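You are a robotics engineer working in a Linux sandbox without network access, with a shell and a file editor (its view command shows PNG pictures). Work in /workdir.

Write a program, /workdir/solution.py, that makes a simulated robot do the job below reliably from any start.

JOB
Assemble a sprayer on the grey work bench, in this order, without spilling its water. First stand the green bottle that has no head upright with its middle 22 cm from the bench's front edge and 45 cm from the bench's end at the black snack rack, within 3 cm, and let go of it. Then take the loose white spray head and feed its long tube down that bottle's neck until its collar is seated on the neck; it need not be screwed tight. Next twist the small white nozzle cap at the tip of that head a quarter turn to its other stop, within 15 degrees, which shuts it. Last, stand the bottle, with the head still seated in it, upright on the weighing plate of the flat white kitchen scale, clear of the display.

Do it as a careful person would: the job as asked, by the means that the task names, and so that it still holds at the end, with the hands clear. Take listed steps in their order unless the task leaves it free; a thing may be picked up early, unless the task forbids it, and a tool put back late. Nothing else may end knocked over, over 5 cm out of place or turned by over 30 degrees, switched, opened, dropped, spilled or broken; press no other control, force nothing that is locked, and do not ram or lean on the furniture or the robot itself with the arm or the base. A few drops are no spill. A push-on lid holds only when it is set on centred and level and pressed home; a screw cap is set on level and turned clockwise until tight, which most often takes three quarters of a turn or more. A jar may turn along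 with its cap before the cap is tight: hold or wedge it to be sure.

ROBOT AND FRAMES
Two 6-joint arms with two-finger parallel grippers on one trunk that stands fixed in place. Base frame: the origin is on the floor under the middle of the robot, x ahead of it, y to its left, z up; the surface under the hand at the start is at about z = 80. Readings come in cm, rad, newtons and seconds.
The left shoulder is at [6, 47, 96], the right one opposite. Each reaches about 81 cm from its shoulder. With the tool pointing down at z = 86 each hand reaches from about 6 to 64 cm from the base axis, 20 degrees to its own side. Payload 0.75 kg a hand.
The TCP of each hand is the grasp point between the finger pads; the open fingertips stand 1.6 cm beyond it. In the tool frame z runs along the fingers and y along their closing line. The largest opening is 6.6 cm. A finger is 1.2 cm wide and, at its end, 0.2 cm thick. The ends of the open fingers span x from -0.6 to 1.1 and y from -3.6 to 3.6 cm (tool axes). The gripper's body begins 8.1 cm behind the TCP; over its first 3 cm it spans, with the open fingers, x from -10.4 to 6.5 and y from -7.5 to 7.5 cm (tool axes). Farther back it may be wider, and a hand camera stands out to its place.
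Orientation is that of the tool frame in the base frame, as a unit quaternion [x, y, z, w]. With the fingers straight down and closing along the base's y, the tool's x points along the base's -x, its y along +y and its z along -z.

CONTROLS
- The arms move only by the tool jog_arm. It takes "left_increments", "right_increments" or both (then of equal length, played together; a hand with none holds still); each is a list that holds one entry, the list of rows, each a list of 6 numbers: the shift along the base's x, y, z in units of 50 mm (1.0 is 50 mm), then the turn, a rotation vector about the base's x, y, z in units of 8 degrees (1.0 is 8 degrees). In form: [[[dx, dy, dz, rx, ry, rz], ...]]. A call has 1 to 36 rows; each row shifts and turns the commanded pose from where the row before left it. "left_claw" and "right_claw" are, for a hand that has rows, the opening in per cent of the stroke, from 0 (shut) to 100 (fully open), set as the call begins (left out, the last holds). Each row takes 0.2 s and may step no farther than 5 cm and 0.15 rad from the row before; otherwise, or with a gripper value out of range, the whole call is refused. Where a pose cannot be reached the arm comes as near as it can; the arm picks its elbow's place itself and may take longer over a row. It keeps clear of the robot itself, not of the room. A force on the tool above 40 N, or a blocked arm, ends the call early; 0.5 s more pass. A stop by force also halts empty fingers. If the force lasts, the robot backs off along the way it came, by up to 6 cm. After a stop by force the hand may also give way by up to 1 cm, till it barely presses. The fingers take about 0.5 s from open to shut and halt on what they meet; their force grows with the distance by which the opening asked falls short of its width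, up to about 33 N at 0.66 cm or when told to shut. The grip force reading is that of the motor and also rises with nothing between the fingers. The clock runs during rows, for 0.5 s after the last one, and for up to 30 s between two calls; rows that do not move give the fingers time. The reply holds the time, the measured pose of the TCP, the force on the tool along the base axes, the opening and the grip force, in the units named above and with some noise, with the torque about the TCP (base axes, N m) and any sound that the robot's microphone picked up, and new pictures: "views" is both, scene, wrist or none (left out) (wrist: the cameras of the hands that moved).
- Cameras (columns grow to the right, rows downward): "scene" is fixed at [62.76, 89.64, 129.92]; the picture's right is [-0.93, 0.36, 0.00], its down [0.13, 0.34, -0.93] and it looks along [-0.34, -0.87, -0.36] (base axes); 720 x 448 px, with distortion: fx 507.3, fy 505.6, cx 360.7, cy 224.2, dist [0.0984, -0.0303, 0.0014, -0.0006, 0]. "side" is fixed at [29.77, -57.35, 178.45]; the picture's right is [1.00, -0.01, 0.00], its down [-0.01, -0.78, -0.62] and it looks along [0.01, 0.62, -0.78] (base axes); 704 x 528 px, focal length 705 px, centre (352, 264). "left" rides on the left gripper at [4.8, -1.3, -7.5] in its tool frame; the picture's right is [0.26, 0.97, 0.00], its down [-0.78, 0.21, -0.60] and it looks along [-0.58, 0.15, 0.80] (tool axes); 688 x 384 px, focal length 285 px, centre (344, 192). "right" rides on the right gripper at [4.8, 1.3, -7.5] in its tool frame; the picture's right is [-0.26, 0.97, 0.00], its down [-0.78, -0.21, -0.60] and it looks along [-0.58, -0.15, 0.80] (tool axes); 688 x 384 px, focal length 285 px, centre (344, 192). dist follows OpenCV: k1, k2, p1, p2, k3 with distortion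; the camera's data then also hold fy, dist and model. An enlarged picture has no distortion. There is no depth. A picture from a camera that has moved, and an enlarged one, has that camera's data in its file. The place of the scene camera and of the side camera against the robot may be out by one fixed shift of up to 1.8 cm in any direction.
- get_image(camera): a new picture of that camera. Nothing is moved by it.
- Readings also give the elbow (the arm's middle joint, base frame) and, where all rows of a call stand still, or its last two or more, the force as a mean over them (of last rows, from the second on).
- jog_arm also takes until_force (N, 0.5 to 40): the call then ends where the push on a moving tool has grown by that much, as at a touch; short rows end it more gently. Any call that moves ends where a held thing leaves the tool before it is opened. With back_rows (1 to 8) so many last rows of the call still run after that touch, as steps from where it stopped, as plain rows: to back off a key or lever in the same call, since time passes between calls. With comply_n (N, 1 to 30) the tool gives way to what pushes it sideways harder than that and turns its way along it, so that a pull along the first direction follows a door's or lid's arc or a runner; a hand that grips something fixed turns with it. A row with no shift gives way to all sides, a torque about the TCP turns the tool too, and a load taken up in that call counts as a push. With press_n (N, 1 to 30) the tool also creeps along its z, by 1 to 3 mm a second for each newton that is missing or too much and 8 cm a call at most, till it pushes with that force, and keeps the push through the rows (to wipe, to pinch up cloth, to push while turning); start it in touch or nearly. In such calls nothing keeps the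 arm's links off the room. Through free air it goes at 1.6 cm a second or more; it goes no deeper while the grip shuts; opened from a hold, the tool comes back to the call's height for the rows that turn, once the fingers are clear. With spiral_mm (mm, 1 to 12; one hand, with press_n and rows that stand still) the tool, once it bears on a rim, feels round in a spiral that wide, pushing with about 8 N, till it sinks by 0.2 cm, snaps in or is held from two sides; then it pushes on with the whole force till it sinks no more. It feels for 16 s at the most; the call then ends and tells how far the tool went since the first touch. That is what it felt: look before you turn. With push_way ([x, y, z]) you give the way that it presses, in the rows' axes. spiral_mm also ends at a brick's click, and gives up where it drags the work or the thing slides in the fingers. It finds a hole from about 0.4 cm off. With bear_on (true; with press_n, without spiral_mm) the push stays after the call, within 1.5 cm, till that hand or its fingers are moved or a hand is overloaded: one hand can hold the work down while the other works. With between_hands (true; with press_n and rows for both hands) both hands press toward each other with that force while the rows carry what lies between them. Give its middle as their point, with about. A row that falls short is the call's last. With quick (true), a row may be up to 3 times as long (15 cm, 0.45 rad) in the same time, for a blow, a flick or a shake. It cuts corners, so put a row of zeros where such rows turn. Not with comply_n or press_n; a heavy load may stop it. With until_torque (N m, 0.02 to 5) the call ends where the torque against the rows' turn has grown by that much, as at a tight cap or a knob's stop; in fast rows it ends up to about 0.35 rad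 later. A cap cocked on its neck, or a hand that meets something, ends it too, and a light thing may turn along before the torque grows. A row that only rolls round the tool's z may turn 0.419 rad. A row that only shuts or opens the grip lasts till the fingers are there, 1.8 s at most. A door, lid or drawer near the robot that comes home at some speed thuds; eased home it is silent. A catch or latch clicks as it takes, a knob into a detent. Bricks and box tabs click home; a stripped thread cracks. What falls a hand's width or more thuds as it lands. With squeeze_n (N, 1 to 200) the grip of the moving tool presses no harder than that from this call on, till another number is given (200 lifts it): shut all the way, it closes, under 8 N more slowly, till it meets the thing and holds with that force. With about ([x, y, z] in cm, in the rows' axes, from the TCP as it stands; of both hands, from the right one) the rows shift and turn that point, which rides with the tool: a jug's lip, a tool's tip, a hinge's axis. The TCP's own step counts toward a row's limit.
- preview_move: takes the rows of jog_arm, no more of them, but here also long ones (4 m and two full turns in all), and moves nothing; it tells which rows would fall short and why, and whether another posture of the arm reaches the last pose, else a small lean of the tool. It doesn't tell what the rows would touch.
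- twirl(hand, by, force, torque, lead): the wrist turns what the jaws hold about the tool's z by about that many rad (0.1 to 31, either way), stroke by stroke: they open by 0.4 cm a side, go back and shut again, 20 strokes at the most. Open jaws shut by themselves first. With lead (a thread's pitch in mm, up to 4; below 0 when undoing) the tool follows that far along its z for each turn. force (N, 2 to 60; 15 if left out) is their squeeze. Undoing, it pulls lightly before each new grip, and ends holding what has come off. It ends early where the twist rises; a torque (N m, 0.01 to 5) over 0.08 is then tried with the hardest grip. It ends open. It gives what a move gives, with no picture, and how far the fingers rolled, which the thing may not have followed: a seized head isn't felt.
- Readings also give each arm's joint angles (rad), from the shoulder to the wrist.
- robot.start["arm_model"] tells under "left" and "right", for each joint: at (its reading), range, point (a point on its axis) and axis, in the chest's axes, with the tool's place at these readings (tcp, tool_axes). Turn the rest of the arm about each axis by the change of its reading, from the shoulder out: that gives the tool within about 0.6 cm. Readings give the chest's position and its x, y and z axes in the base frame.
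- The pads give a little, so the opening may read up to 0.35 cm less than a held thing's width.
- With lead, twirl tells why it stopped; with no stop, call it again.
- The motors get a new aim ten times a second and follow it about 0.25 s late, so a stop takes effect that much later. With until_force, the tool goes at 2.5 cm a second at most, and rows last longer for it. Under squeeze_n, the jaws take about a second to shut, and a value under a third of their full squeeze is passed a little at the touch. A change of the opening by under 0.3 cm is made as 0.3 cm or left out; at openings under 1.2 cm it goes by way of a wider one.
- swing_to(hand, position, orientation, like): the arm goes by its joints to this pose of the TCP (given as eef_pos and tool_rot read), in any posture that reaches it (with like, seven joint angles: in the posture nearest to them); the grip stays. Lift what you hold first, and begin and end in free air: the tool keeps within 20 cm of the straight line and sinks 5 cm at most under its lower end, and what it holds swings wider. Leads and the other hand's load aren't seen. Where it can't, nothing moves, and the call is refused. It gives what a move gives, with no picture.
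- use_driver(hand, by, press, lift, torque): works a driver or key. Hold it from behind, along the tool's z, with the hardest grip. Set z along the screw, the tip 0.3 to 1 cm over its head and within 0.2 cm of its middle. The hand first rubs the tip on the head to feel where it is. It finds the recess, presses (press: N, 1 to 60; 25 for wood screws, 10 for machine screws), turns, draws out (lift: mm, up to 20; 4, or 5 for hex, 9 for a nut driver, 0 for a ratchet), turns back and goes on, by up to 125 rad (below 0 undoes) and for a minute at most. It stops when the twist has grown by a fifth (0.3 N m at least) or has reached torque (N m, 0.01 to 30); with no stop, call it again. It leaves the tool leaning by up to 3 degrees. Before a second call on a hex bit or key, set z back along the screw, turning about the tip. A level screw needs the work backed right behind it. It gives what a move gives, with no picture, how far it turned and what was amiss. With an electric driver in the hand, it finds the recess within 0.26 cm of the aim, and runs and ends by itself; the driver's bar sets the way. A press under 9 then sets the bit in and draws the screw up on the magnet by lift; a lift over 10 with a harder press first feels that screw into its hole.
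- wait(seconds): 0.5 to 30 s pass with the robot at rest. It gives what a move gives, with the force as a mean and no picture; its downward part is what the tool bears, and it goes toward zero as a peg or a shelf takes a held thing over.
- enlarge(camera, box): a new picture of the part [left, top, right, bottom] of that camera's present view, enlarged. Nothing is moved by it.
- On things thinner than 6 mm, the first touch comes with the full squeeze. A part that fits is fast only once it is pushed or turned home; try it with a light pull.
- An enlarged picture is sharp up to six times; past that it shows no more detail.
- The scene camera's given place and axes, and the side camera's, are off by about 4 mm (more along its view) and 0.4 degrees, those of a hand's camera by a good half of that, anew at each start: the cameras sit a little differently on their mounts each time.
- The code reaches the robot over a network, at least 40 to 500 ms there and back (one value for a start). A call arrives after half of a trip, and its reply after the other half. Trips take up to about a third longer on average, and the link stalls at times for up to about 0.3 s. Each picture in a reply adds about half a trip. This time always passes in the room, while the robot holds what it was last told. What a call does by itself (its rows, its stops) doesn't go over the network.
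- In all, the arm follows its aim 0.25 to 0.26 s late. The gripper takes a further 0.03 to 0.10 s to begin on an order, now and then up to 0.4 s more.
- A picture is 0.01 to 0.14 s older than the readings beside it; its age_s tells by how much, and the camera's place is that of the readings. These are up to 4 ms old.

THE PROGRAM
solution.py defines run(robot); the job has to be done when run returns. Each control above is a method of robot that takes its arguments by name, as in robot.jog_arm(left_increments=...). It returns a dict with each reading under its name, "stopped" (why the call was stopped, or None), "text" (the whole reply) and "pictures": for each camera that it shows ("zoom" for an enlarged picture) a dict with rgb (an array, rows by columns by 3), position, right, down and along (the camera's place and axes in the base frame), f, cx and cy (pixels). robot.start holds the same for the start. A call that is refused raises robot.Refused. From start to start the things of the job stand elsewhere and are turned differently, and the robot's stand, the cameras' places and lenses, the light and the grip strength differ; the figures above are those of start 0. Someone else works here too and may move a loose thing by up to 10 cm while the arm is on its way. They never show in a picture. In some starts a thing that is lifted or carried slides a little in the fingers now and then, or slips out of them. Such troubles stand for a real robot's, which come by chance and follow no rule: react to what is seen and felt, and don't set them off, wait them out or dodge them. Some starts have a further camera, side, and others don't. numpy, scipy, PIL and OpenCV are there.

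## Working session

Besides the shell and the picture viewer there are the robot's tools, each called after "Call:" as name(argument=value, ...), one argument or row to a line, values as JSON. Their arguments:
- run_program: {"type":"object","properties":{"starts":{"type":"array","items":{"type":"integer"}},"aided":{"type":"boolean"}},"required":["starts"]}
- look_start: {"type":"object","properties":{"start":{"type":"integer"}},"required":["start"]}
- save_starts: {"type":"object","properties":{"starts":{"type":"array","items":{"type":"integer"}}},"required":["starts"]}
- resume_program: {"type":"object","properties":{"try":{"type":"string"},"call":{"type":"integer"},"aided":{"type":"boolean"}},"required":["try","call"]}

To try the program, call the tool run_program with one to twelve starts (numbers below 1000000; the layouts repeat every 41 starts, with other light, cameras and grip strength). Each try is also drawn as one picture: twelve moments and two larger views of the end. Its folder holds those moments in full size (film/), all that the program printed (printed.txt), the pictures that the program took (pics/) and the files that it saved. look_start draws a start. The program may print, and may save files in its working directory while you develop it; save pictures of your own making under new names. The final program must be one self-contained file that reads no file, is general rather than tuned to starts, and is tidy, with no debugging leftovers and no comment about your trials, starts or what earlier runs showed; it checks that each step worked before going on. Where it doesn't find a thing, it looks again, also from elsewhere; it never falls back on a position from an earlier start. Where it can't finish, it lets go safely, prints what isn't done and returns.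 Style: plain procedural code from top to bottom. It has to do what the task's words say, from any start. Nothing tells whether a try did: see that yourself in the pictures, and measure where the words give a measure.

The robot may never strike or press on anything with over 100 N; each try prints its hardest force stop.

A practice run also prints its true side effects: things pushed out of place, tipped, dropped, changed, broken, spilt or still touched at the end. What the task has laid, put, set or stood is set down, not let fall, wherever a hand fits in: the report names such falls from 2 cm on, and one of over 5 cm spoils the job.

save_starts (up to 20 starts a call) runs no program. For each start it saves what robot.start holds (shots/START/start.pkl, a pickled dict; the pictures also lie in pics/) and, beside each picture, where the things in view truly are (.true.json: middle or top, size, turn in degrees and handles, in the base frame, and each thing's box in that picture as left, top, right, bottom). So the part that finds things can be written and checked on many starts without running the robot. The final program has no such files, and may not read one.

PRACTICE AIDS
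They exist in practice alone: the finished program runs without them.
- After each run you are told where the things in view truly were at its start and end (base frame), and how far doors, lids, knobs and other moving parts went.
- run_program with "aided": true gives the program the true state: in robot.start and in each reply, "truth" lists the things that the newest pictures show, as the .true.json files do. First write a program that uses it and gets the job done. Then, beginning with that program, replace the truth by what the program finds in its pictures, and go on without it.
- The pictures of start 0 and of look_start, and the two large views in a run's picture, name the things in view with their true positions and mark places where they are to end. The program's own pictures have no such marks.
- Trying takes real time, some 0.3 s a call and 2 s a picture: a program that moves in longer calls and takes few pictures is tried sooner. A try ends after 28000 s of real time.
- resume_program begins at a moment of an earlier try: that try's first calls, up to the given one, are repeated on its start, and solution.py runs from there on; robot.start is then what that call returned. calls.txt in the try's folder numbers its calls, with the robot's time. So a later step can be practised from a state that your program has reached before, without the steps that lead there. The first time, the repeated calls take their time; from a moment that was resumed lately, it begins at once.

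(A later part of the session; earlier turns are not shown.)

```bash
cd /workdir; cat src/20_shapes.py src/30_vision.py
```

```text
# ---------------------------------------------------------------- shapes of the things (cm)

def lathe(profile, sides=24):
    """Points of a round body about z, from (radius, height) pairs."""
    angles = np.arange(sides) * 2 * np.pi / sides
    return np.array([[r * np.cos(a), r * np.sin(a), z] for r, z in profile for a in angles])


def slab(side, half_width):
    """Points of a flat body, from its (x, z) side view."""
    return np.array([[x, y, z] for x, z in side for y in (-half_width, half_width)])


def rod(start, end, radius):
    ring = lathe([(radius, 0)], 8)
    return np.r_[ring + start, ring + end]


def plate(middle, half_x, half_y, corner, heights):
    ring = lathe([(corner, z) for z in heights], 16)
    return np.vstack([ring + [middle + x * (half_x - corner), y * (half_y - corner), 0] for x in (-1, 1) for y in (-1, 1)])


def solid(colour, points):
    hull = ConvexHull(points)
    return dict(colour=colour, points=points[hull.vertices], planes=np.unique(hull.equations.round(3), axis=0))


def fingers(width):
    finger = np.array([[-0.15, 0, 1.65], [0.9, 0, 1.65], [-0.15, 0.2, 1.65], [0.9, 0.2, 1.65], [-2.2, 0.3, -6.5], [-2.2, 2.4, -6.5],
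                       [2.1, 0.3, -3.7], [2.1, 2.6, -3.7], [2.8, 0.4, -4.8], [2.8, 2.8, -4.8], [2.8, 0.4, -6.5], [2.8, 2.8, -6.5]])
    return [solid('black', (finger + Y * width / 2) * [1, side, 1]) for side in (-1, 1)]


def fingertips(width):
    """The edges of the fingers' ends that a hand's own camera sees."""
    line = np.array([[1.42, 1.25, -1.08], [0.89, 0, 1.62], [-0.11, 0, 1.62], [-0.9, 0.17, -1.08]])
    return [dict(colour='black', points=((line + Y * width / 2) * [1, side, 1])[::side]) for side in (-1, 1)]


# The bottle's origin is the middle of its foot.
BOTTLE = [solid('green', lathe([(3.5, 0), (3.9, 0.3), (4.1, 0.8), (4.17, 2), (3.87, 4.5), (3.29, 7.5), (2.62, 10), (2.1, 11.3), (1.35, 12.5)], 32)),
          solid('green', lathe([(1.37, 12.5), (1.37, 14.1)]))]
# The head's origin is the middle of the collar's mouth; z is up when it is seated and x points to the nozzle.
COLLAR = solid('mint', lathe([(1.7, 0), (1.7, 1.4)]))
STEM = solid('white', lathe([(1.35, 1.4), (1.0, 2.7)], 16))
HOOD = [solid('white', slab([(5.15, 3.95), (5.1, 6.27), (2.1, 6.77), (-1.4, 6.5), (-2.1, 6.17), (-3.6, 4.92), (-3.65, 4.1), (-2.5, 3.8)], 1.22)),
        solid('white', slab([(-2.45, 3.85), (-1.5, 2.6), (1.83, 2.74), (3.4, 3.9)], 1.22))]
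NOZZLE = solid('grey', carry(frame([0, 0, 5.3]) @ spin(Y, 90), lathe([(0.78, 5.15), (0.69, 6.55), (0.44, 6.95)], 16)))
TRIGGER = [solid('white', slab([(3.72, 3.9), (5.2, 3.95), (5.35, 1.45), (3.8, 1.9)], 0.54)),
           solid('white', slab([(5.35, 1.45), (3.8, 1.9), (6.73, -1.39), (6.52, -1.53)], 0.54))]
TUBE_LINE = np.array([[0, 0, 0], [0, 0, -4], [0.26, 0, -8.5], [0.83, 0, -12.15]])
TUBE = [solid('white', rod(a, b, 0.2)) for a, b in zip(TUBE_LINE, TUBE_LINE[1:])]
HEAD = [COLLAR, STEM, *HOOD, NOZZLE, *TRIGGER, *TUBE]
# The height of the collar's mouth over the bottle's foot when it is seated; the whole sprayer keeps the head's origin.
SEAT = 13.4
SPRAYER = HEAD[:-len(TUBE)] + [solid('green', part['points'] - SEAT * Z) for part in BOTTLE]
# The scale's origin is on the bench under the middle of its weighing plate; the display lies toward -x.
PLATE = 1.8
SCALE = [solid('white', plate(-1.8, 11, 8.5, 1.5, (1.2, PLATE))),
         solid('display', plate(-10.3, 1.3, 2.9, 0.05, (PLATE, PLATE + 0.02)))]
# An edge of the bench top runs along y, with the bench toward +x.
EDGE = [dict(colour='bench', points=np.array([[0, 40.0, 0], [0, -40, 0]]))]


def block(x, y, z):
    return solid('black', np.array([[a, b, c] for a in x for b in y for c in z], float))


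GRIPPER = [block((-2.7, 2.7), (-7.5, 7.5), (-13, -8)), block((-10.4, 6.5), (-2.7, 2.7), (-13, -7.5)), block((-4.5, 4.5), (-4.5, 4.5), (-26, -8))]
# The bench, the snack rack beyond its end and the shelf at its back, from the front corner at that end.
FURNITURE = [block((-60, 90), (-150, 0), (-80, 0)), block((18, 120), (1, 60), (-80, 120)), block((56, 90), (-150, 0), (0, 80))]
# The plate that the robot's arms stand on, in the base frame.
TRUNK = block((-25, 18.5), (-60, 60), (0, 84))


# ---------------------------------------------------------------- seeing

# How much an edge counts for each colour where the inside is brighter, greener, darker or less green than the outside.
CONTRAST = dict(white=(1, 0, 0.5, 0.6), grey=(0.9, 0, 0.9, 0.6), green=(0, 1, 0.4, 0),
                mint=(0.8, 1, 0.3, 0), display=(0, 1, 1, 0), bench=(1, 0, 0, 0), black=(0, 0, 1, 0))
# How far (cm and degrees) a hand may be from where its joints put it, and a standing thing from where it was thought to be.
HAND_SPREAD = (0.35, 0.35, 0.35, 0.6, 0.6, 0.6)
STANDING = (10, 10, 0.05, 0.2, 0.2, 20)
# The merit from which a sighting counts by itself, and that from which it counts for a thing that is being followed.
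GOOD, FAIR = 0.33, 0.2


def body(parts, pose, spread):
    """A thing or a hand whose pose is to be fitted, with what is known of that pose beforehand."""
    return dict(parts=parts, pose=pose, prior=pose, spread=np.r_[spread[:3], np.radians(spread[3:])])


def develop(view, shrink=1.0):
    """Add to a view its brightness and greenness, and their slopes in units of the picture's noise."""
    rgb = cv2.resize(view['rgb'].astype(np.float32), None, fx=shrink, fy=shrink, interpolation=cv2.INTER_AREA)
    red, green, blue = np.moveaxis(np.log(cv2.GaussianBlur(rgb * arms[view['hand']]['balance'], (0, 0), 1.0) + 20), -1, 0)
    shades = np.dstack([(red + green + blue) / 3, cv2.GaussianBlur(green - red - np.maximum(0, blue - green), (0, 0), 1.2)])
    slopes = np.stack([cv2.Sobel(shades, -1, 1, 0), cv2.Sobel(shades, -1, 0, 1)], -1) / 8
    slopes /= (3 * np.median(norm(slopes[::3, ::3], axis=-1), axis=(0, 1)) + (0.004, 0.002))[:, None]
    return dict(view, shades=shades, slopes=slopes.astype(np.float32), lens=view['lens'] * shrink)


def camera_pose(picture):
    axes = np.c_[picture['right'], picture['down'], picture['along']]
    return frame(picture['position'], Rotation.from_matrix(axes).as_matrix())


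def white_balance(rgb):
    pixels = rgb[::4, ::4].reshape(-1, 3).astype(np.float32) + 1
    pixels = pixels[pixels[:, 1] > np.median(pixels[:, 1])]
    return np.median(pixels[:, [1]] / pixels, axis=0)


def camera_of(view):
    return view['eye']['pose'] @ arms[view['hand']]['mount']


def project(view, points):
    """Pixels and depths of points in the base frame."""
    local = carry(inv(camera_of(view)), points)
    depth = np.maximum(local[..., 2], 0.1)
    return view['lens'][0] * local[..., :2] / depth[..., None] + view['lens'][1:] - 0.5, depth


def point_at(view, pixel, height):
    """The point at this height that a pixel shows."""
    camera = camera_of(view)
    ray = camera[:3, :3] @ np.r_[(np.asarray(pixel) + 0.5 - view['lens'][1:]) / view['lens'][0], 1]
    return camera[:3, 3] + ray * (height - camera[2, 3]) / min(ray[2], -0.01)


def entry(part, origin, points, margin):
    """How far along the rays from origin to points they enter a solid (1 is at the point; inf if they miss it)."""
    normals, offsets = part['planes'][:, :3], part['planes'][:, 3] - margin
    rate = (points - origin) @ normals.T + 1e-9
    cross = -(normals @ origin + offsets) / rate
    first, last = np.where(rate < 0, cross, 0).max(1), np.where(rate > 0, cross, np.inf).min(1)
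    return np.where(first < last, first, np.inf)


def outline(view, thing, others, spacing):
    """Visible points on a thing's outline in its own frame, their outward normals in the picture and their colours."""
    points, normals, owners = [], [], []
    for i, part in enumerate(thing['parts']):
        corners = part['points']
        pixels = project(view, carry(thing['pose'], corners))[0]
        if 'planes' in part:
            order = cv2.convexHull(pixels.astype(np.float32), clockwise=True, returnPoints=False)[:, 0]
            corners, pixels = corners[np.r_[order, order[0]]], pixels[np.r_[order, order[0]]]
        sides = np.diff(pixels, axis=0)
        depth = project(view, carry(thing['pose'], corners.mean(0)))[1]
        way = np.r_[0, np.cumsum(norm(sides, axis=1) + 1e-6)] * depth / view['lens'][0]
        marks = np.arange(spacing / 2, way[-1], max(spacing, way[-1] / 150))
        points.append(np.column_stack([np.interp(marks, way, column) for column in corners.T]))
        normals.append(unit(sides[np.searchsorted(way, marks) - 1, ::-1] * [-1, 1] + 1e-9))
        owners.append(np.full(len(marks), i))
    points, normals, owners = np.vstack(points), np.vstack(normals), np.concatenate(owners)
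    colours = np.array([part['colour'] for part in thing['parts']])[owners]
    pixels = project(view, carry(thing['pose'], points))[0]
    seen = ((pixels > 2) & (pixels < np.array(view['shades'].shape[1::-1]) - 3)).all(1)
    for other in (thing, view['eye'], *others):
        origin = carry(inv(other['pose']), camera_of(view)[:3, 3])
        local = carry(inv(other['pose']) @ thing['pose'], points)
        for i, part in enumerate(other['parts']):
            if 'planes' in part and other is thing:
                blends_in = np.where(colours == part['colour'], 1e9, 0.999)
                seen &= (owners == i) | (entry(part, origin, local, 0.0) > blends_in)
            elif 'planes' in part:
                seen &= entry(part, origin, local, 0.15) > 1
    return points[seen], normals[seen], colours[seen]


def strength(slopes, normals, contrast):
    """How well (0 to 1) the slopes show an edge with this outward normal, and the edge's steepness."""
    inward = -(slopes * normals[..., None, :]).sum(-1)
    sure = (inward / np.sqrt((slopes ** 2).sum(-1) + 1)) ** 3
    votes = np.concatenate([sure, -sure], -1) * contrast
    return votes.max(-1), (np.maximum(0, np.concatenate([inward, -inward], -1)) * contrast).sum(-1)


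def match(view, thing, reach, others=()):
    """Pair the outline with the edges that lie within reach (cm) of it."""
    spacing = np.clip(3 * project(view, thing['pose'][:3, 3])[1] / view['lens'][0], 0.17, 0.3)
    points, normals, colours = outline(view, thing, others, spacing)
    sighting = dict(view=view, thing=thing, points=points, normals=normals, pixels=normals, weights=np.zeros(len(points)), score=0.0)
    if len(points) < 12:
        return sighting
    pixels, depth = project(view, carry(thing['pose'], points))
    size = view['lens'][0] / np.median(depth)
    span = int(max(2, reach * size)) + 1
    steps = np.arange(-span, span + 1)
    grid = (pixels[:, None] + steps[:, None] * normals[:, None]).astype(np.float32)
    slopes = cv2.remap(view['slopes'].reshape(*view['shades'].shape[:2], 4), grid, None, cv2.INTER_LINEAR)
    sure, steep = strength(slopes.reshape(len(points), -1, 2, 2), normals[:, None], np.array([CONTRAST[c] for c in colours])[:, None])
    before, peak, after = steep[:, :-2], steep[:, 1:-1], steep[:, 2:]
    sure = sure[:, 1:-1] * (peak > before) * (peak >= after) * (peak / (steep.max(1, keepdims=True) + 1e-6)) ** 0.3
    pick = np.arange(len(points)), (sure * (1 - 0.6 * (steps[1:-1] / span) ** 2)).argmax(1)
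    offset = steps[1:-1][pick[1]] + np.clip((after - before) / (2 * (2 * peak - before - after) + 1e-6), -0.5, 0.5)[pick]
    noise = np.hypot(0.5, 0.06 * size)
    return dict(sighting, pixels=pixels + offset[:, None] * normals, weights=sure[pick], noise=noise, reach=span / 3,
                score=float(np.mean(sure[pick] / (1 + (offset / (2.5 * noise)) ** 4))))


def adjust(sightings, rounds=2, learn=False):
    """Move the things and one hand's cameras so that the outlines lie on their edges; with learn, keep what that tells of its joints."""
    sightings = [s for s in sightings if s['weights'].sum() > 0]
    if not sightings:
        return
    arm = arms[sightings[0]['view']['hand']]
    bodies = list({id(b): b for s in sightings for b in (s['thing'], s['view']['eye'])}.values())
    slot = {id(b): slice(6 * i, 6 * i + 6) for i, b in enumerate(bodies)}
    sway = np.vstack([b.get('levers', np.zeros((6, 6))) for b in bodies])
    doubt = sway @ arm['doubt'] @ sway.T + np.diag(np.concatenate([b['spread'] for b in bodies]) ** 2)
    for _ in range(rounds):
        matrix = inv(doubt)
        pull = -matrix @ strays(bodies)
        for s in sightings:
            view, normals = s['view'], s['normals']
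            points = carry(s['thing']['pose'], s['points'])
            pixels, depth = project(view, points)
            miss = ((s['pixels'] - pixels) * normals).sum(1)
            way = np.c_[view['lens'][0] * normals, -((pixels - view['lens'][1:]) * normals).sum(1)] / depth[:, None] @ camera_of(view)[:3, :3].T
            rows = np.zeros((len(points), len(pull)))
            for b, sign in ((s['thing'], 1), (view['eye'], -1)):
                rows[:, slot[id(b)]] = sign * np.c_[way, np.cross(points - b['pose'][:3, 3], way)]
            tolerance = max(1.5 * s['noise'], s['reach'], 1.5 * np.median(abs(miss)))
            weights = s['weights'] / (1 + (miss / tolerance) ** 2) ** 2 * min(1, 60 / len(points)) / (tolerance / 1.5) ** 2
            matrix += rows.T @ (rows * weights[:, None])
            pull += rows.T @ (weights * miss)
        for b, step in zip(bodies, np.linalg.solve(matrix, pull).reshape(-1, 6)):
            b['pose'] = frame(b['pose'][:3, 3] + step[:3], rot(step[3:]) @ b['pose'][:3, :3])
    if learn:
        gain = arm['doubt'] @ sway.T @ inv(doubt)
        arm['offset'] = arm['offset'] + gain @ strays(bodies)
        arm['doubt'] = arm['doubt'] - gain @ (doubt - inv(matrix)) @ gain.T + np.diag(OFFSET_SPREAD / 8) ** 2
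        note('learnt', sightings[0]['view']['hand'], np.degrees(arm['offset']), np.degrees(np.diag(arm['doubt']) ** .5))  # dev


def strays(bodies):
    return np.concatenate([np.r_[b['pose'][:3, 3] - b['prior'][:3, 3], turn_of(b['pose'] @ inv(b['prior']))] for b in bodies])


def fit(views, bodies, reaches=(0.8, 0.6, 0.4, 0.3, 0.2, 0.2), others=()):
    """Fit the bodies to all the views together; returns what was sighted of each in each."""
    for reach in reaches:
        sightings = [match(view, thing, reach, [b for b in (*bodies, *others) if b is not thing]) for view in views for thing in bodies]
        adjust(sightings)
    return sightings


def find(view, parts, seeds, spread, reach, others=(), tries=4, prior=None):
    """Search for a thing within reach (cm) of the seed poses; returns the best sighting."""
    eye, nothing = view['eye'], dict(score=0.0, points=[])
    if not seeds:
        return nothing
    size = view['lens'][0] / np.median(project(view, np.array(seeds)[:, :3, 3])[1])
    coarse = develop(view, min(1, 7 / size)) if size > 8 else view
    span = int(reach * min(size, 7)) + 2
    ways = np.array([[np.cos(a), np.sin(a)] for a in np.arange(16) * np.pi / 8], np.float32)
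    maps = {}
    for colour in {part['colour'] for part in parts}:
        layers = np.array([cv2.dilate(strength(coarse['slopes'], way, np.float32(CONTRAST[colour]))[0], np.ones((5, 5))) for way in ways])
        maps[colour] = np.pad(layers - 0.7 * layers.mean(0), ((0, 0), (span, span), (span, span)))
    found = []
    for seed in seeds:
        points, normals, colours = outline(coarse, body(parts, seed, spread), others, 0.6)
        pixels, depth = project(coarse, carry(seed, points))
        if len(points) > 10:
            votes = sum(maps[colour][k, v:v + 2 * span + 1, u:u + 2 * span + 1]
                        for (u, v), k, colour in zip(pixels.round().astype(int), (normals @ ways.T).argmax(1), colours))
            votes = cv2.GaussianBlur(votes, (0, 0), 1.5) / (len(points) + 15)
            shift = (np.array(np.unravel_index(votes.argmax(), votes.shape))[::-1] - span) * np.median(depth) / coarse['lens'][0]
            found.append((votes.max(), seed, frame(camera_of(view)[:3, :2] @ shift) @ seed))
    best, began = (nothing, eye['pose']), eye['pose']
    for _, seed, pose in sorted(found, key=lambda entry: -entry[0])[:tries]:
        thing, eye['pose'] = dict(body(parts, seed if prior is None else prior, spread), pose=pose), began
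        best = max(best, (fit([view], [thing], others=others)[0], eye['pose']), key=lambda entry: merit(entry[0]))
    eye['pose'] = best[1]
    return best[0]


def merit(sighting):
    return sighting['score'] * len(sighting['points']) / (len(sighting['points']) + 30)
```

```bash
cd /workdir; cat src/35_finding.py src/40_looking.py
```

```text
# ---------------------------------------------------------------- finding the things

# The ways in which the loose head can lie, as the direction that is up in its own frame.
RESTS = ((0.97, 0, 0.26), (0, 0, -1), (0, 1, -0.07), (0, -1, -0.07))
# The ways in which it can sit on the bottle: seated, or tipped forward on the neck's rim.
PERCHES = (np.eye(4), frame([0.65, 0, 0.6]) @ spin(Y, 25))
UPRIGHT = (10, 10, 0.05, 0.2, 0.2, 0.01)
LYING = (10, 10, 0.4, 5, 5, 20)


def patches(view, mask, least, most):
    """The middles (pixels) of the patches over the bench whose area (cm2) is in this range, the largest first."""
    count, _, stats, middles = cv2.connectedComponentsWithStats(cv2.morphologyEx(mask.astype(np.uint8), cv2.MORPH_CLOSE, np.ones((5, 5))))
    found = []
    for area, middle in zip(stats[1:, cv2.CC_STAT_AREA], middles[1:]):
        place = point_at(view, middle, BENCH_TOP + 3)
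        area = area * (project(view, place)[1] / view['lens'][0]) ** 2
        if least < area < most and 15 < place[0] < 88 and -45 < place[1] < 60:
            found.append((-area, tuple(middle)))
    return [middle for _, middle in sorted(found)[:5]]


def tones(view):
    """Brightness and greenness against those of the bench."""
    shades = view['shades']
    bench = np.median(shades[shades[..., 0] > np.median(shades[..., 0])], axis=0)
    return np.moveaxis(cv2.GaussianBlur(shades, (0, 0), 1.0) - bench, -1, 0)


def resting(up, heading):
    """The pose of the head when it lies over the origin with this side up."""
    lean = np.cross(unit(up), Z) + 1e-6 * Y
    pose = spin(Z, heading) @ spin(lean, np.degrees(np.arccos(unit(up)[2])))
    return frame(Z * (BENCH_TOP - min(carry(pose, part['points'])[:, 2].min() for part in HEAD))) @ pose


def ground(point):
    """The point under this one on the scale, or else on the bench."""
    on_scale = 'scale' in things and (abs(carry(inv(things['scale']['pose']), point)[:2] + (1.8, 0)) < (11, 8.5)).all()
    return np.r_[point[:2], BENCH_TOP + (PLATE if on_scale else 0)]


def find_bottle(view):
    bright, green = tones(view)
    seeds = [frame(ground(point_at(view, pixel, BENCH_TOP + 5))) for pixel in patches(view, (green > 0.12) & (bright < 0.1), 15, 300)]
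    return find(view, BOTTLE, seeds, UPRIGHT, 5, tries=2)


def find_head(view):
    """The head, lying where a patch has its collar's colour or sitting on the bottle."""
    bright, green = tones(view)
    pixels, seeds = patches(view, (green > 0.08) & (bright > -0.3), 0.4, 16), []
    for pose in [resting(up, heading) for up in RESTS for heading in range(0, 360, 12)]:
        collar = carry(pose, 0.7 * Z)
        seeds += [frame(point_at(view, pixel, collar[2]) - collar) @ pose for pixel in pixels]
    bottles = [sighting['thing'] for sighting in [find_bottle(view)] if merit(sighting) > GOOD]
    seeds += [bottle['pose'] @ frame(SEAT * Z) @ spin(Z, heading) @ perch for bottle in bottles for heading in range(0, 360, 12) for perch in PERCHES]
    return find(view, HEAD, seeds, LYING, 3, bottles, 6)


def find_scale(view):
    seeds = [frame(point_at(view, pixel, BENCH_TOP + PLATE) - PLATE * Z) @ spin(Z, heading) @ frame(1.8 * X)
             for pixel in patches(view, tones(view)[0] > 0.35, 100, 700) for heading in range(0, 360, 10)]
    return find(view, SCALE, seeds, STANDING, 6)


def find_edge(view, middle, heading):
    """The long edge of the bench that passes within 15 cm of a point, with the bench toward this heading."""
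    guess = frame(middle) @ spin(Z, heading)
    seeds = [guess @ frame(shift * X) @ spin(Z, turn) for shift in range(-15, 16, 3) for turn in range(-8, 9, 2)]
    best = find(view, EDGE, seeds, (10, 10, 0.05, 0.1, 0.1, 3), 1.5)
    if best['score'] > 0:
        # The rim's lower edge lies just outside the top's: take the innermost clear line.
        lines = [dict(best['thing'], pose=best['thing']['pose'] @ frame(shift * X)) for shift in np.arange(3, -0.1, -0.2)]
        line = next(line for line in lines if match(view, line, 0.1)['score'] >= 0.7 * best['score'] or line is lines[-1])
        line['prior'] = line['pose']
        best = fit([view], [line], (0.2, 0.2, 0.2))[0]
        line['prior'] = frame(line['pose'][:3, 3]) @ spin(Z, heading)
    return best


# ---------------------------------------------------------------- looking with the hands

def lens_of(picture):
    return np.array([picture['f'], picture['cx'], picture['cy']], float)


def set_up_cameras(robot):
    """Take each hand's camera data, and correct its place on the hand by where it sees the fingertips."""
    for hand in HANDS:
        picture = robot.start['pictures'][hand]
        mount = inv(tool(hand)) @ camera_pose(picture)
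        arms[hand].update(given_mount=mount, mount=mount, balance=white_balance(picture['rgb']),
                          lens=lens_of(picture), size=np.array(picture['rgb'].shape[1::-1]))
        view = develop(dict(hand=hand, eye=body([], tool(hand), (0.001,) * 6), rgb=picture['rgb'], lens=lens_of(picture)))
        tips = find(view, fingertips(opening(hand)), [tool(hand)], (0.3, 0.3, 0.3, 0.2, 0.2, 0.2), 0.7)
        if merit(tips) > GOOD:
            arms[hand]['mount'] = inv(tips['thing']['pose']) @ camera_pose(picture)
        note('mount', hand, merit(tips), (arms[hand]['mount'] - mount)[:3, 3])  # dev


def look(hand, middle=None, radius=0):
    """A view from a hand; with a middle, an enlarged one of what lies within radius (cm) of that point."""
    arm = arms[hand]
    if middle is None:
        picture = call('get_image', camera=hand)['pictures'][hand]
    else:
        pixel, depth = project(dict(hand=hand, eye=dict(pose=tool(hand)), lens=arm['lens']), middle)
        half = np.clip(arm['lens'][0] * radius / depth, 32, arm['size'][1] / 2)
        pixel = np.clip(pixel, half, arm['size'] - half)
        picture = call('enlarge', camera=hand, box=[int(edge) for edge in (*pixel - half, *pixel + half)])['pictures']['zoom']
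    arm['read'] = inverse(hand, camera_pose(picture) @ inv(arm['given_mount']), arm['read'])[0]
    eye = dict(body(fingers(opening(hand)), tool(hand), HAND_SPREAD), levers=levers(hand, tool(hand)[:3, 3]))
    return develop(dict(hand=hand, eye=eye, rgb=picture['rgb'], lens=lens_of(picture)))


def shifted(pose, old, new):
    """A pose shifted and turned, about its own origin, as much as it takes to get from old to new."""
    return frame(pose[:3, 3] + new[:3, 3] - old[:3, 3], new[:3, :3] @ old[:3, :3].T @ pose[:3, :3])


def station(hand, target, heading, pitch, distance):
    """The tool pose from which the camera, hanging under the wrist, looks at a target."""
    return aim(target, heading, pitch, 180, distance) @ spin(Z, 90) @ inv(arms[hand]['mount'])


def hand_body(hand, pose=None):
    return body(fingers(opening(hand)) + GRIPPER, tool(hand) if pose is None else pose, HAND_SPREAD)


def expect(thing, pose, spread):
    thing.update(body(thing['parts'], pose, spread))


def sight(view, thing, reach, others=(), variants=(np.eye(4),)):
    """Seek a known thing near where it is expected, in one view by itself."""
    view['eye']['pose'] = view['eye']['prior']
    spread = np.r_[thing['spread'][:3], np.degrees(thing['spread'][3:])]
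    return find(view, thing['parts'], [thing['prior'] @ variant for variant in variants], spread, reach, others, 3, thing['prior'])


def reconcile(pairs, learn=False, least=GOOD):
    """Bring the good ones among (thing, sighting) pairs from several views into agreement; returns those."""
    sightings = [dict(sighting, thing=thing) for thing, sighting in pairs if merit(sighting) > least]
    for sighting in sightings:
        sighting['view']['eye']['pose'] = sighting['view']['eye']['prior']
    adjust(sightings, 25, learn)
    return sightings


def observe(hand, target, turn=0):
    """A view of a point, from as near and as steeply as the arm easily manages."""
    heading = outward(hand, target) + turn
    poses = [station(hand, target, heading, pitch, distance) for distance in (42, 50, 58, 66) for pitch in (50, 40, 30, 22)]
    for pose in poses:
        cost, angles = effort(hand, [pose], [things['room']]) if pose[2, 3] > FREE_AIR - 6 else (np.inf, None)
        if cost < 2 and swing(hand, pose, angles):
            break
    return look(hand)


def park(hand):
    """Take a hand to its own side, out of the other's way."""
    side = 1 if hand == 'left' else -1
    swing(hand, aim([26, 38 * side, FREE_AIR + 3], -20 * side, 90, 180))


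def views_from(hand, places, height):
    park(HANDS[hand == 'left'])
    return [look(hand) for (x, y), heading in places if swing(hand, station(hand, [x, y, BENCH_TOP + height], heading, 50, 0))]


def seek(seekers, learn=True):
    """Run each (name, finder, views) and bring all that is found into agreement; returns the names of those found."""
    pairs, found = [], set()
    for name, finder, views in seekers:
        sightings = []
        for view in views:
            view['eye']['pose'] = view['eye']['prior']
            sightings.append(finder(view))
            record('survey ' + name, [sightings[-1]])  # dev
        sightings = sorted((s for s in sightings if merit(s) > GOOD), key=merit)
        if sightings:
            best = sightings[-1]['thing']
            things[name] = dict(best)
            pairs += [(things[name], s) for s in sightings if alike(s['thing'], best)]
            found.add(name)
    sightings = reconcile(pairs, learn)
    record('survey', sightings)  # dev
    return found


def survey(attempt):
    """Look over the bench with the left hand for its edges, the bottle and the head; returns the names of those seen."""
    sideways = (0, 10, -10, 5)[attempt % 4]
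    if attempt:
        forget_offsets('left')
    views = views_from('left', (((10, 30 + sideways), 0), ((10, 8 + sideways), 0), ((19, 58 + sideways / 3), sideways - 50)), 44 + attempt % 2)
    found = seek([('bottle', find_bottle, views), ('head', find_head, views),
                  ('front', lambda view: find_edge(view, [28, 15, BENCH_TOP], 0), views),
                  ('end', lambda view: find_edge(view, [55, 50, BENCH_TOP], -90), views[-1:])])
    if {'front', 'end'} <= found:
        edges = [things[name]['pose'] for name in ('front', 'end')]
        inward = np.array([edge[:2, 0] for edge in edges])
        corner = np.linalg.solve(inward, [edge[:2, 0] @ edge[:2, 3] for edge in edges])
        now['spot'] = np.r_[corner + np.linalg.solve(inward, [22, 45]), BENCH_TOP]
        bench = frame(np.r_[corner, BENCH_TOP]) @ spin(Z, bearing(inward[0]))
        things['room'] = body([TRUNK] + [solid('black', carry(bench, part['points'])) for part in FURNITURE], np.eye(4), STANDING)
    return found if 'room' in things else set()


def survey_scale(attempt):
    """Look over the bench with the right hand for the scale and the sprayer; returns whether both were seen."""
    sideways = (0, 8, -8, 4)[attempt % 4]
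    if attempt:
        forget_offsets('right')
    views = views_from('right', (((18, -30 + sideways), 20), ((18, -14 + sideways), 20)), 44)
    if not seek([('scale', find_scale, views)], False):
        return False
    views.append(observe('right', things['scale']['pose'][:3, 3]))
    found = seek([('scale', find_scale, views[-1:]), ('bottle', find_bottle, views), ('head', find_head, views)])
    return len(found) == 3


def alike(a, b):
    """Whether two fits from different views can be the same thing in the same pose."""
    offset = carry(inv(a['pose']), b['pose'][:3, 3]) * ((1, 0, 0) if a['parts'] is EDGE else 1)
    return norm(offset) < 9 and gap(a['pose'], b['pose'])[1] < 20
```

```bash
cd /workdir; cat src/38_planning.py src/50_job.py src/60_head.py
```

```text
# ---------------------------------------------------------------- planning moves

# The hand and wrist behind the fingertips, as balls: x, y, z in the tool frame and radius.
BALLS = np.array([[0.7, -4.3, -4.5, 1.8], [0.7, 4.3, -4.5, 1.8], [0, -4.8, -10.3, 2.7], [0, 4.8, -10.3, 2.7],
                  [4, 0, -9.5, 2.7], [-7.6, 0, -10.5, 2.8], [0, 0, -13, 4.5], [0, 0, -20, 5]])
FREE_AIR = BENCH_TOP + 33


def backed(pose, distance):
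    return pose @ frame(-distance * Z)


def lifted(pose, height):
    return frame(height * Z) @ pose


def raised(pose, level=FREE_AIR):
    return lifted(pose, max(0.0, level - pose[2, 3]))


def aloft(hand, pose):
    """A pose in free air above this one, drawn in toward the shoulder as far as the arm's length asks."""
    arm, pose = arms[hand], raised(pose)
    reach = carry(pose @ inv(arm['tool']), arm['point'][4]) - (*arm['point'][0, :2], arm['point'][1, 2])
    excess = max(0.0, norm(reach[:2]) - np.sqrt(max(0.0, 55 ** 2 - reach[2] ** 2)))
    return frame(-excess * unit(reach * (1, 1, 0))) @ pose


def approach(hand, pose, distance=9):
    return [aloft(hand, backed(pose, distance)), backed(pose, distance), pose]


def clearance(pose, obstacles):
    """The least gap (cm) between the hand at this pose and the obstacles."""
    gaps = [np.inf]
    for thing in obstacles:
        middles = carry(inv(thing['pose']) @ pose, BALLS[:, :3])
        gaps += [((middles @ part['planes'][:, :3].T + part['planes'][:, 3]).max(1) - BALLS[:, 3]).min() for part in thing['parts']]
    return min(gaps)


def effort(hand, path, obstacles, guesses=None):
    """How hard it is to take the hand along a path (inf if it can't be done), and the joint angles to begin with."""
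    room = min(clearance(blend(a, b, part), obstacles) for a, b in zip(path, path[1:] + path[-1:]) for part in (0, 0.25, 0.5, 0.75))
    if room < 0.7:
        return np.inf, None
    cost, angles = posture(hand, path, guesses)
    return cost + max(0, 3 - room) ** 2 / 2, angles


def easiest(hand, paths, obstacles, guesses=None, penalties=0):
    """The cost of the easiest of these paths, that path and the joint angles to begin with."""
    if not paths:
        return np.inf, [], None
    costs = [effort(hand, path, obstacles, guesses) for path in paths]
    best = int(np.argmin(np.add([cost for cost, _ in costs], penalties)))
    return costs[best][0], paths[best], costs[best][1]


# ---------------------------------------------------------------- handling

# What the opening reads (cm) when the fingers hold each part.
NECK_WIDTH, SHOULDER_WIDTH, COLLAR_WIDTH, HOOD_WIDTH, NOZZLE_WIDTH = 2.5, 5.4, 3.15, 2.4, 1.45
LEANS = [spin(X, a) @ spin(Y, b) for a in (-4, 0, 4) for b in (-4, 0, 4)]


def holds(hand, width):
    return abs(opening(hand) - width) < 0.55


def withdraw(hand, distance=8):
    """Open the hand, back it off and raise it into free air."""
    if opening(hand) < 5:
        grip(hand, min(6.6, opening(hand) + 2.2))
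    glide(hand, approach(hand, tool(hand), distance)[1::-1], pace=3)
    grip(hand, 6.6)


def close_in(hand, thing, grasp, spread, path, angles, others=(), width=6.6):
    """Swing to the start of a path and bring the open hand, by sight, to its grasp on a thing."""
    if not swing(hand, path[0], angles) or glide(hand, path[1:2], pace=3):
        return False
    for distance, sideways, upward in ((4, 0.4, 0.6), (0, 0.15, 0.25)):
        view = look(hand)
        expect(thing, thing['pose'], spread)
        sighting = sight(view, thing, 3, others, LEANS)
        record('close in %g' % distance, [sighting])  # dev
        if not reconcile([(thing, sighting)], True):
            return False
        if abs(opening(hand) - width) > 0.4:
            grip(hand, width)
        if move(hand, shifted(backed(thing['pose'] @ grasp, distance), view['eye']['pose'], tool(hand)), sideways, upward):
            return False
    return True


# ---------------------------------------------------------------- step 1: the bottle to its place

def stand_bottle(attempt):
    seen = survey(attempt)
    if 'bottle' not in seen:
        return False
    bottle, spot = things['bottle'], now['spot']
    check('spot', spot)  # dev
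    obstacles = [things[name] for name in ('room', 'head') if name in things]
    paths = []
    for off in (-45, -30, -15, 15, 30, 45):
        for pitch in (10, 25, 40, 55):
            start, end = (aim(place + 13.2 * Z, outward('left', place) + off, pitch) for place in (bottle['pose'][:3, 3], spot))
            paths.append(approach('left', start) + approach('left', end, 8)[::-1])
    _, path, angles = easiest('left', paths, obstacles)
    note('plan bottle', _, angles)  # dev
    if angles is None:
        return False
    if not close_in('left', bottle, inv(bottle['pose']) @ path[2], UPRIGHT, path, angles):
        withdraw('left')
        return False
    grip('left', 0, 25)
    check('grip')  # dev
    start = tool('left')
    end = frame(np.r_[spot[:2], start[2, 3]], path[3][:3, :3] @ path[2][:3, :3].T @ start[:3, :3])
    if holds('left', NECK_WIDTH) and not glide('left', [lifted(start, 1.5)], pace=0.7):
        move('left', lifted(end, 1.3), pace=1.5)
    check('over')  # dev
    if holds('left', NECK_WIDTH):
        glide('left', [lifted(tool('left'), start[2, 3] - 0.7 - tool('left')[2, 3])], pace=0.4, free=False)
    check('down')  # dev
    grip('left', 6.6)
    glide('left', [backed(tool('left'), 8)])
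    expect(bottle, frame(spot), UPRIGHT)
    sighting = sight(look('left'), bottle, 4)
    record('placed', [sighting])  # dev
    withdraw('left', 0)
    if merit(sighting) < GOOD:
        return False
    bottle['pose'] = sighting['thing']['pose']
    check('placed', spot)  # dev
    return norm(bottle['pose'][:2, 3] - spot[:2]) < 1.5


# ---------------------------------------------------------------- step 2: the head into the bottle

# Grasps in the head's frame: (tool pose, width between the fingers, opening to come in with).
GRASPS = ([(aim([1.4, 0, 4.7], 180, pitch), HOOD_WIDTH, 6.6) for pitch in (5, 20, 35)]
          + [(aim([0, 0, 0.6], side, pitch, roll, 0.45), COLLAR_WIDTH, 5.4) for side in (-90, 90) for pitch in (0, 12) for roll in (0, 180)])
HOVER = 14.6
LYING_KNOWN = (2, 2, 0.3, 2, 2, 8)


def over_neck(heading, height):
    """The head's pose at this height over its seat, with its curved tube in the middle of the bottle's mouth."""
    bend = np.interp(height - 0.7, -TUBE_LINE[:, 2], TUBE_LINE[:, 0])
    return frame(things['bottle']['pose'][:3, 3] + (SEAT + height) * Z) @ spin(Z, heading) @ frame(-bend * X)


def off_seat():
    """How far (cm) the collar is from its seat: sideways and upward."""
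    offset = things['head']['pose'][:3, 3] - things['bottle']['pose'][:3, 3] - SEAT * Z
    return norm(offset[:2]), offset[2]


def on_neck():
    return norm(off_seat()) < 2.5


def sits_level():
    """Whether the head is on the neck and not tipped over its rim."""
    return on_neck() and things['head']['pose'][2, 2] > np.cos(np.radians(12))


def hidden(station_pose, heading, grasp):
    """The share of the head that the left hand's body hides from the right hand's camera while the tube goes in."""
    camera = (station_pose @ arms['right']['mount'])[:3, 3]
    points = carry(inv(grasp), np.vstack([part['points'] for part in (COLLAR, STEM, *HOOD)]))
    origins = [carry(inv(over_neck(heading, height) @ grasp), camera) for height in (1, HOVER)]
    return np.mean([np.min([entry(part, origin, points, 1.0) for part in GRIPPER], axis=0) < 1 for origin in origins])


def plan_watch(heading, grasp):
    """Two places, well apart, from which the right hand sees the head go into the bottle: (cost, poses, joint angles)."""
    target = things['bottle']['pose'][:3, 3] + 18 * Z
    middle = outward('right', target)
    obstacles = [things['room'], things['bottle']]
    obstacles += [hand_body('left', backed(over_neck(heading, height) @ grasp, back)) for height, back in ((HOVER, 0), (7, 0), (0, 0), (0, 8))]
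    guesses = [np.array([np.radians(middle), 0.2, 1.5, 0, 1.2, 0])]
    places = {turn: easiest('right', [[station('right', target, middle + turn, pitch, distance)] for pitch in (26, 15) for distance in (31, 36)],
                            obstacles, guesses) for turn in range(-48, 57, 8)}
    costs = {turn: cost + 30 * hidden(path[0], heading, grasp) for turn, (cost, path, _) in places.items()}
    pairs = sorted((costs[a] + costs[b] + ((64 - b + a) / 16) ** 2, a, b) for a in places for b in places if b - a >= 32)
    for cost, a, b in pairs[:6]:
        path = places[a][1] + places[b][1]
        if cost < np.inf and effort('right', path, obstacles, guesses)[0] < np.inf:
            return cost, path, places[a][2]
    return np.inf, None, None


def plan_insertion():
    """The best grasp on the head, heading for its nozzle and places to watch from; None if there is no way."""
    room, bottle, head = things['room'], things['bottle'], things['head']
    facing = outward('left', bottle['pose'][:3, 3]) + 180
    headings = [bearing(head['pose'][:3, 0])] if on_neck() else facing + np.arange(-70, 51, 10)
    twists = {heading: min(plan_twist(over_neck(heading, 0))[0], 50) for heading in headings}
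    plans = []
    for grasp, width, gape in GRASPS:
        pose = head['pose'] @ grasp
        path = approach('left', pose) + [lifted(pose, 3), aloft('left', pose)]
        cost, angles = effort('left', path, [room, bottle], guesses_for('left', path[0], WRISTS[:3]))
        for heading in headings if cost < np.inf else ():
            descent = [over_neck(heading, HOVER + 4) @ grasp] + approach('left', over_neck(heading, 0) @ grasp, 8)[::-1]
            later, later_angles = effort('left', descent, [room], guesses_for('left', descent[0], WRISTS[:3]))
            plans.append(dict(cost=cost + later + twists[heading] + abs(wrap(heading - facing + 30)) / 100, grasp=grasp, width=width,
                              gape=gape, heading=heading, path=path, angles=angles, high=descent[0], high_angles=later_angles))
    best = dict(cost=np.inf)
    for plan in sorted(plans, key=lambda plan: plan['cost']):
        if plan['cost'] + 1 < best['cost']:
            cost, stations, angles = plan_watch(plan['heading'], plan['grasp'])
            best = min(best, dict(plan, cost=plan['cost'] + cost, stations=stations, watch_angles=angles), key=lambda plan: plan['cost'])
    return best if best['cost'] < np.inf else None


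def lay_on_side():
    """Take a head that can't be fed in as it lies by its collar and lay it on its side; returns whether that was done."""
    head = things['head']
    collar = carry(head['pose'], 0.7 * Z)
    obstacles = [things['room'], things['bottle']]
    facing = outward('left', collar)
    place = np.r_[collar[:2] + 0.5 * (now['spot'][:2] + (-8, 26) - collar[:2]), 0]
    paths = []
    for side in (-1, 1):
        for pitch, roll in ((20, 0), (30, 0), (25, 180), (40, 180)):
            pose = aim(collar, bearing(-side * head['pose'][:3, 1]), pitch, roll, 0.45)
            for turn in range(-60, 61, 30):
                end = frame(place) @ resting((0, side, -0.07), 0)
                end = frame(end[:3, 3], spin(Z, facing + turn - bearing(-end[:3, 2]))[:3, :3] @ end[:3, :3])
                down = end @ inv(head['pose']) @ pose
                paths.append(approach('left', pose) + [lifted(pose, 8), lifted(down, 12), down, backed(down, 8)])
    _, path, angles = easiest('left', paths, obstacles)
    note('plan lay', _, angles, path[2][:3, 2], path[5][:3, 2], path[5][:3, 3])  # dev
    if angles is None:
        return False
    if close_in('left', head, inv(head['pose']) @ path[2], LYING_KNOWN, path, angles, [things['bottle']], 5.4):
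        grip('left', 0, 30)
    laid = holds('left', COLLAR_WIDTH) and not glide('left', path[3:5]) and not move('left', lifted(path[5], 1.5))
    check('lay head')  # dev
    if holds('left', COLLAR_WIDTH):
        glide('left', [lifted(path[5], -0.8)], pace=0.4, free=False)
    check('laid head')  # dev
    withdraw('left')
    return laid


def watch(plan, in_hand):
    """Fit the bottle and the held head from two sides; returns whether they were seen. If not, the head is where the hand puts it."""
    bottle, head, grasp = things['bottle'], things['head'], plan['grasp']
    expect(head, tool('left') @ inv(in_hand), (1.5, 1.5, 1.5, 6, 6, 6))
    near = off_seat()[1] < 4
    expect(bottle, bottle['pose'], (0.7 if near else 3,) * 2 + UPRIGHT[2:])
    slips = [grasp @ spin(Y, a) @ spin(X, b) @ spin(Z, c) @ inv(grasp) for a in range(-20, 21, 5) for b in (-5, 0, 5) for c in (-5, 0, 5)]
    views, pairs = [], []
    for pose in sorted(plan['stations'], key=lambda pose: gap(pose, tool('right'))[0]):
        glide('right', [pose], pace=4, turn_pace=7.5)
        views.append(look('right', bottle['pose'][:3, 3] + SEAT * Z, 9) if near else look('right'))
        left_hand = hand_body('left', head['prior'] @ grasp)
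        pairs.append((bottle, sight(views[-1], bottle, 2 if near else 11, [left_hand] if near else [])))
        record('watch bottle', [pairs[-1][1]])  # dev
        pairs.append((head, sight(views[-1], head, 2 if near else 4, [bottle, left_hand], slips)))
        record('watch head', [pairs[-1][1]])  # dev
    if len(reconcile(pairs, least=FAIR)) == 4:
        sightings = fit(views, [bottle, head], (0.4, 0.3, 0.2, 0.2), [hand_body('left', head['pose'] @ grasp)])
        record('watch', sightings)  # dev
        check('watch')  # dev
        merits = np.reshape([merit(s) for s in sightings], (2, 2))
        if merits.min() > FAIR and merits.mean(0).min() > GOOD:
            adjust(sightings, learn=True)
            return True
    note('watch failed')  # dev
    bottle['pose'], head['pose'] = bottle['prior'], head['prior']
    return False


def hand_in_head():
    return inv(things['head']['pose']) @ tool('left')


def feed_tube(plan):
    """Line the tube's tip up with the neck by sight and lower it in; returns the hand's pose in the head's frame, or None."""
    heading, in_hand, misses = plan['heading'], plan['grasp'], 0
    for _ in range(8):
        if not holds('left', plan['width']) or misses > 1:
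            break
        seen = watch(plan, in_hand)
        in_hand, height = hand_in_head(), off_seat()[1]
        pose, goal = things['head']['pose'], over_neck(heading, height)
        miss = norm((carry(pose, TUBE_LINE[-1]) - carry(goal, TUBE_LINE[-1]))[:2])
        note('feed', height, 'miss %.2f' % miss, 'gap', np.array(gap(pose, goal)))  # dev
        if seen and height < 11.5 and miss < 1.2:
            move('left', over_neck(heading, 2) @ in_hand, pace=1.2)
            return in_hand
        if height < 13:
            glide('left', [lifted(tool('left'), HOVER - height)], pace=1.2)
        misses += not seen
        lined_up = seen and height > 13 and miss < 0.45 and gap(pose, goal)[1] < 4
        move('left', over_neck(heading, 9.5 if lined_up else HOVER + 2 * (not seen)) @ in_hand, 0.15, 0.5, 1.2)
    return None


def is_seated():
    return off_seat()[0] < 0.6 and off_seat()[1] < 0.42


def set_collar(plan, in_hand):
    """Put the collar down over the neck, again and again until it sinks to its seat; returns whether it did."""
    heading, head, bottle = plan['heading'], things['head'], things['bottle']
    # The fit leaves some doubt where the seat is. Each try aims at the likeliest shift and makes those near it less likely.
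    shifts = np.array([[x, y, 0] for x in np.linspace(-0.3, 0.3, 13) for y in np.linspace(-0.3, 0.3, 13)])
    odds = np.exp(-(norm(shifts, axis=1) / 0.15) ** 2)
    for _ in range(18):
        if not holds('left', plan['width']):
            return False
        seen = watch(plan, in_hand)
        (sideways, height), tilt = off_seat(), gap(head['pose'], over_neck(heading, 0))[1]
        note('collar', np.array(off_seat()), 'tilt', tilt)  # dev
        if seen and is_seated():
            return True
        in_hand, level, shift = hand_in_head(), tool('left')[2, 3] - height, shifts[odds.argmax()]
        odds *= 1 - 0.55 * np.exp(-(norm(shifts - shift, axis=1) / 0.13) ** 2)
        if height < 1.2:
            rise('left', 1.8 - height)
        if tilt > (5 if height < 1.2 else 2.5) or sideways > 0.6:
            move('left', over_neck(heading, 1.9) @ in_hand, pace=1)
        creep('left', inv(in_hand)[:3, 3], bottle['pose'][:3, 3] + (SEAT + 1.7) * Z + shift, 0.05, 0.45)
        rise('left', level - 0.9 - tool('left')[2, 3])
        call('wait', seconds=1)
        note('peck', shift, 'height by reading', tool('left')[2, 3] - level)  # dev
        check('peck')  # dev
        if tool('left')[2, 3] > level + 0.5:
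            rise('left', 1.1)
    return False


def put_back(pose):
    """Lay what the left hand holds down again where it took it up."""
    glide('left', [raised(tool('left'))])
    swing('left', aloft('left', pose))
    move('left', lifted(pose, 1.5))
    glide('left', [lifted(pose, -0.5)], pace=0.4, free=False)


def seat_head(attempt):
    if (attempt or 'head' not in things) and not {'head', 'bottle'} <= survey(attempt):
        return False
    if not on_neck() and norm(things['bottle']['pose'][:3, 3] - now['spot']) > 4 and not stand_bottle(attempt):
        return False
    plan = plan_insertion()
    if plan is None and not on_neck() and lay_on_side() and {'head', 'bottle'} <= survey(attempt):
        plan = plan_insertion()
    if plan is None:
        return False
    note('plan head', plan['cost'], plan['heading'], plan['angles'], plan['high_angles'], plan['grasp'][:3, 2], [round(bearing(p[:3, 2])) for p in plan['stations']])  # dev
    grasp, inside = plan['grasp'], on_neck()
    if close_in('left', things['head'], grasp, LYING_KNOWN, plan['path'], plan['angles'], [things['bottle']], plan['gape']):
        grip('left', 0, 30)
    check('grip head')  # dev
    taken, in_hand = tool('left'), None
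    if holds('left', plan['width']) and inside:
        in_hand = grasp if swing('right', plan['stations'][0], plan['watch_angles']) else None
    elif holds('left', plan['width']):
        glide('left', [lifted(taken, 3), aloft('left', taken)])
        if (holds('left', plan['width']) and swing('left', plan['high'], plan['high_angles'])
                and not move('left', over_neck(plan['heading'], HOVER + 1) @ grasp, 0.6, 0.8)
                and swing('right', plan['stations'][0], plan['watch_angles'])):
            in_hand = feed_tube(plan)
        if in_hand is None and opening('left') > 0.5:
            put_back(taken)
    seated = in_hand is not None and set_collar(plan, in_hand)
    withdraw('left')
    withdraw('right', 0)
    check('seated')  # dev
    return seated
```

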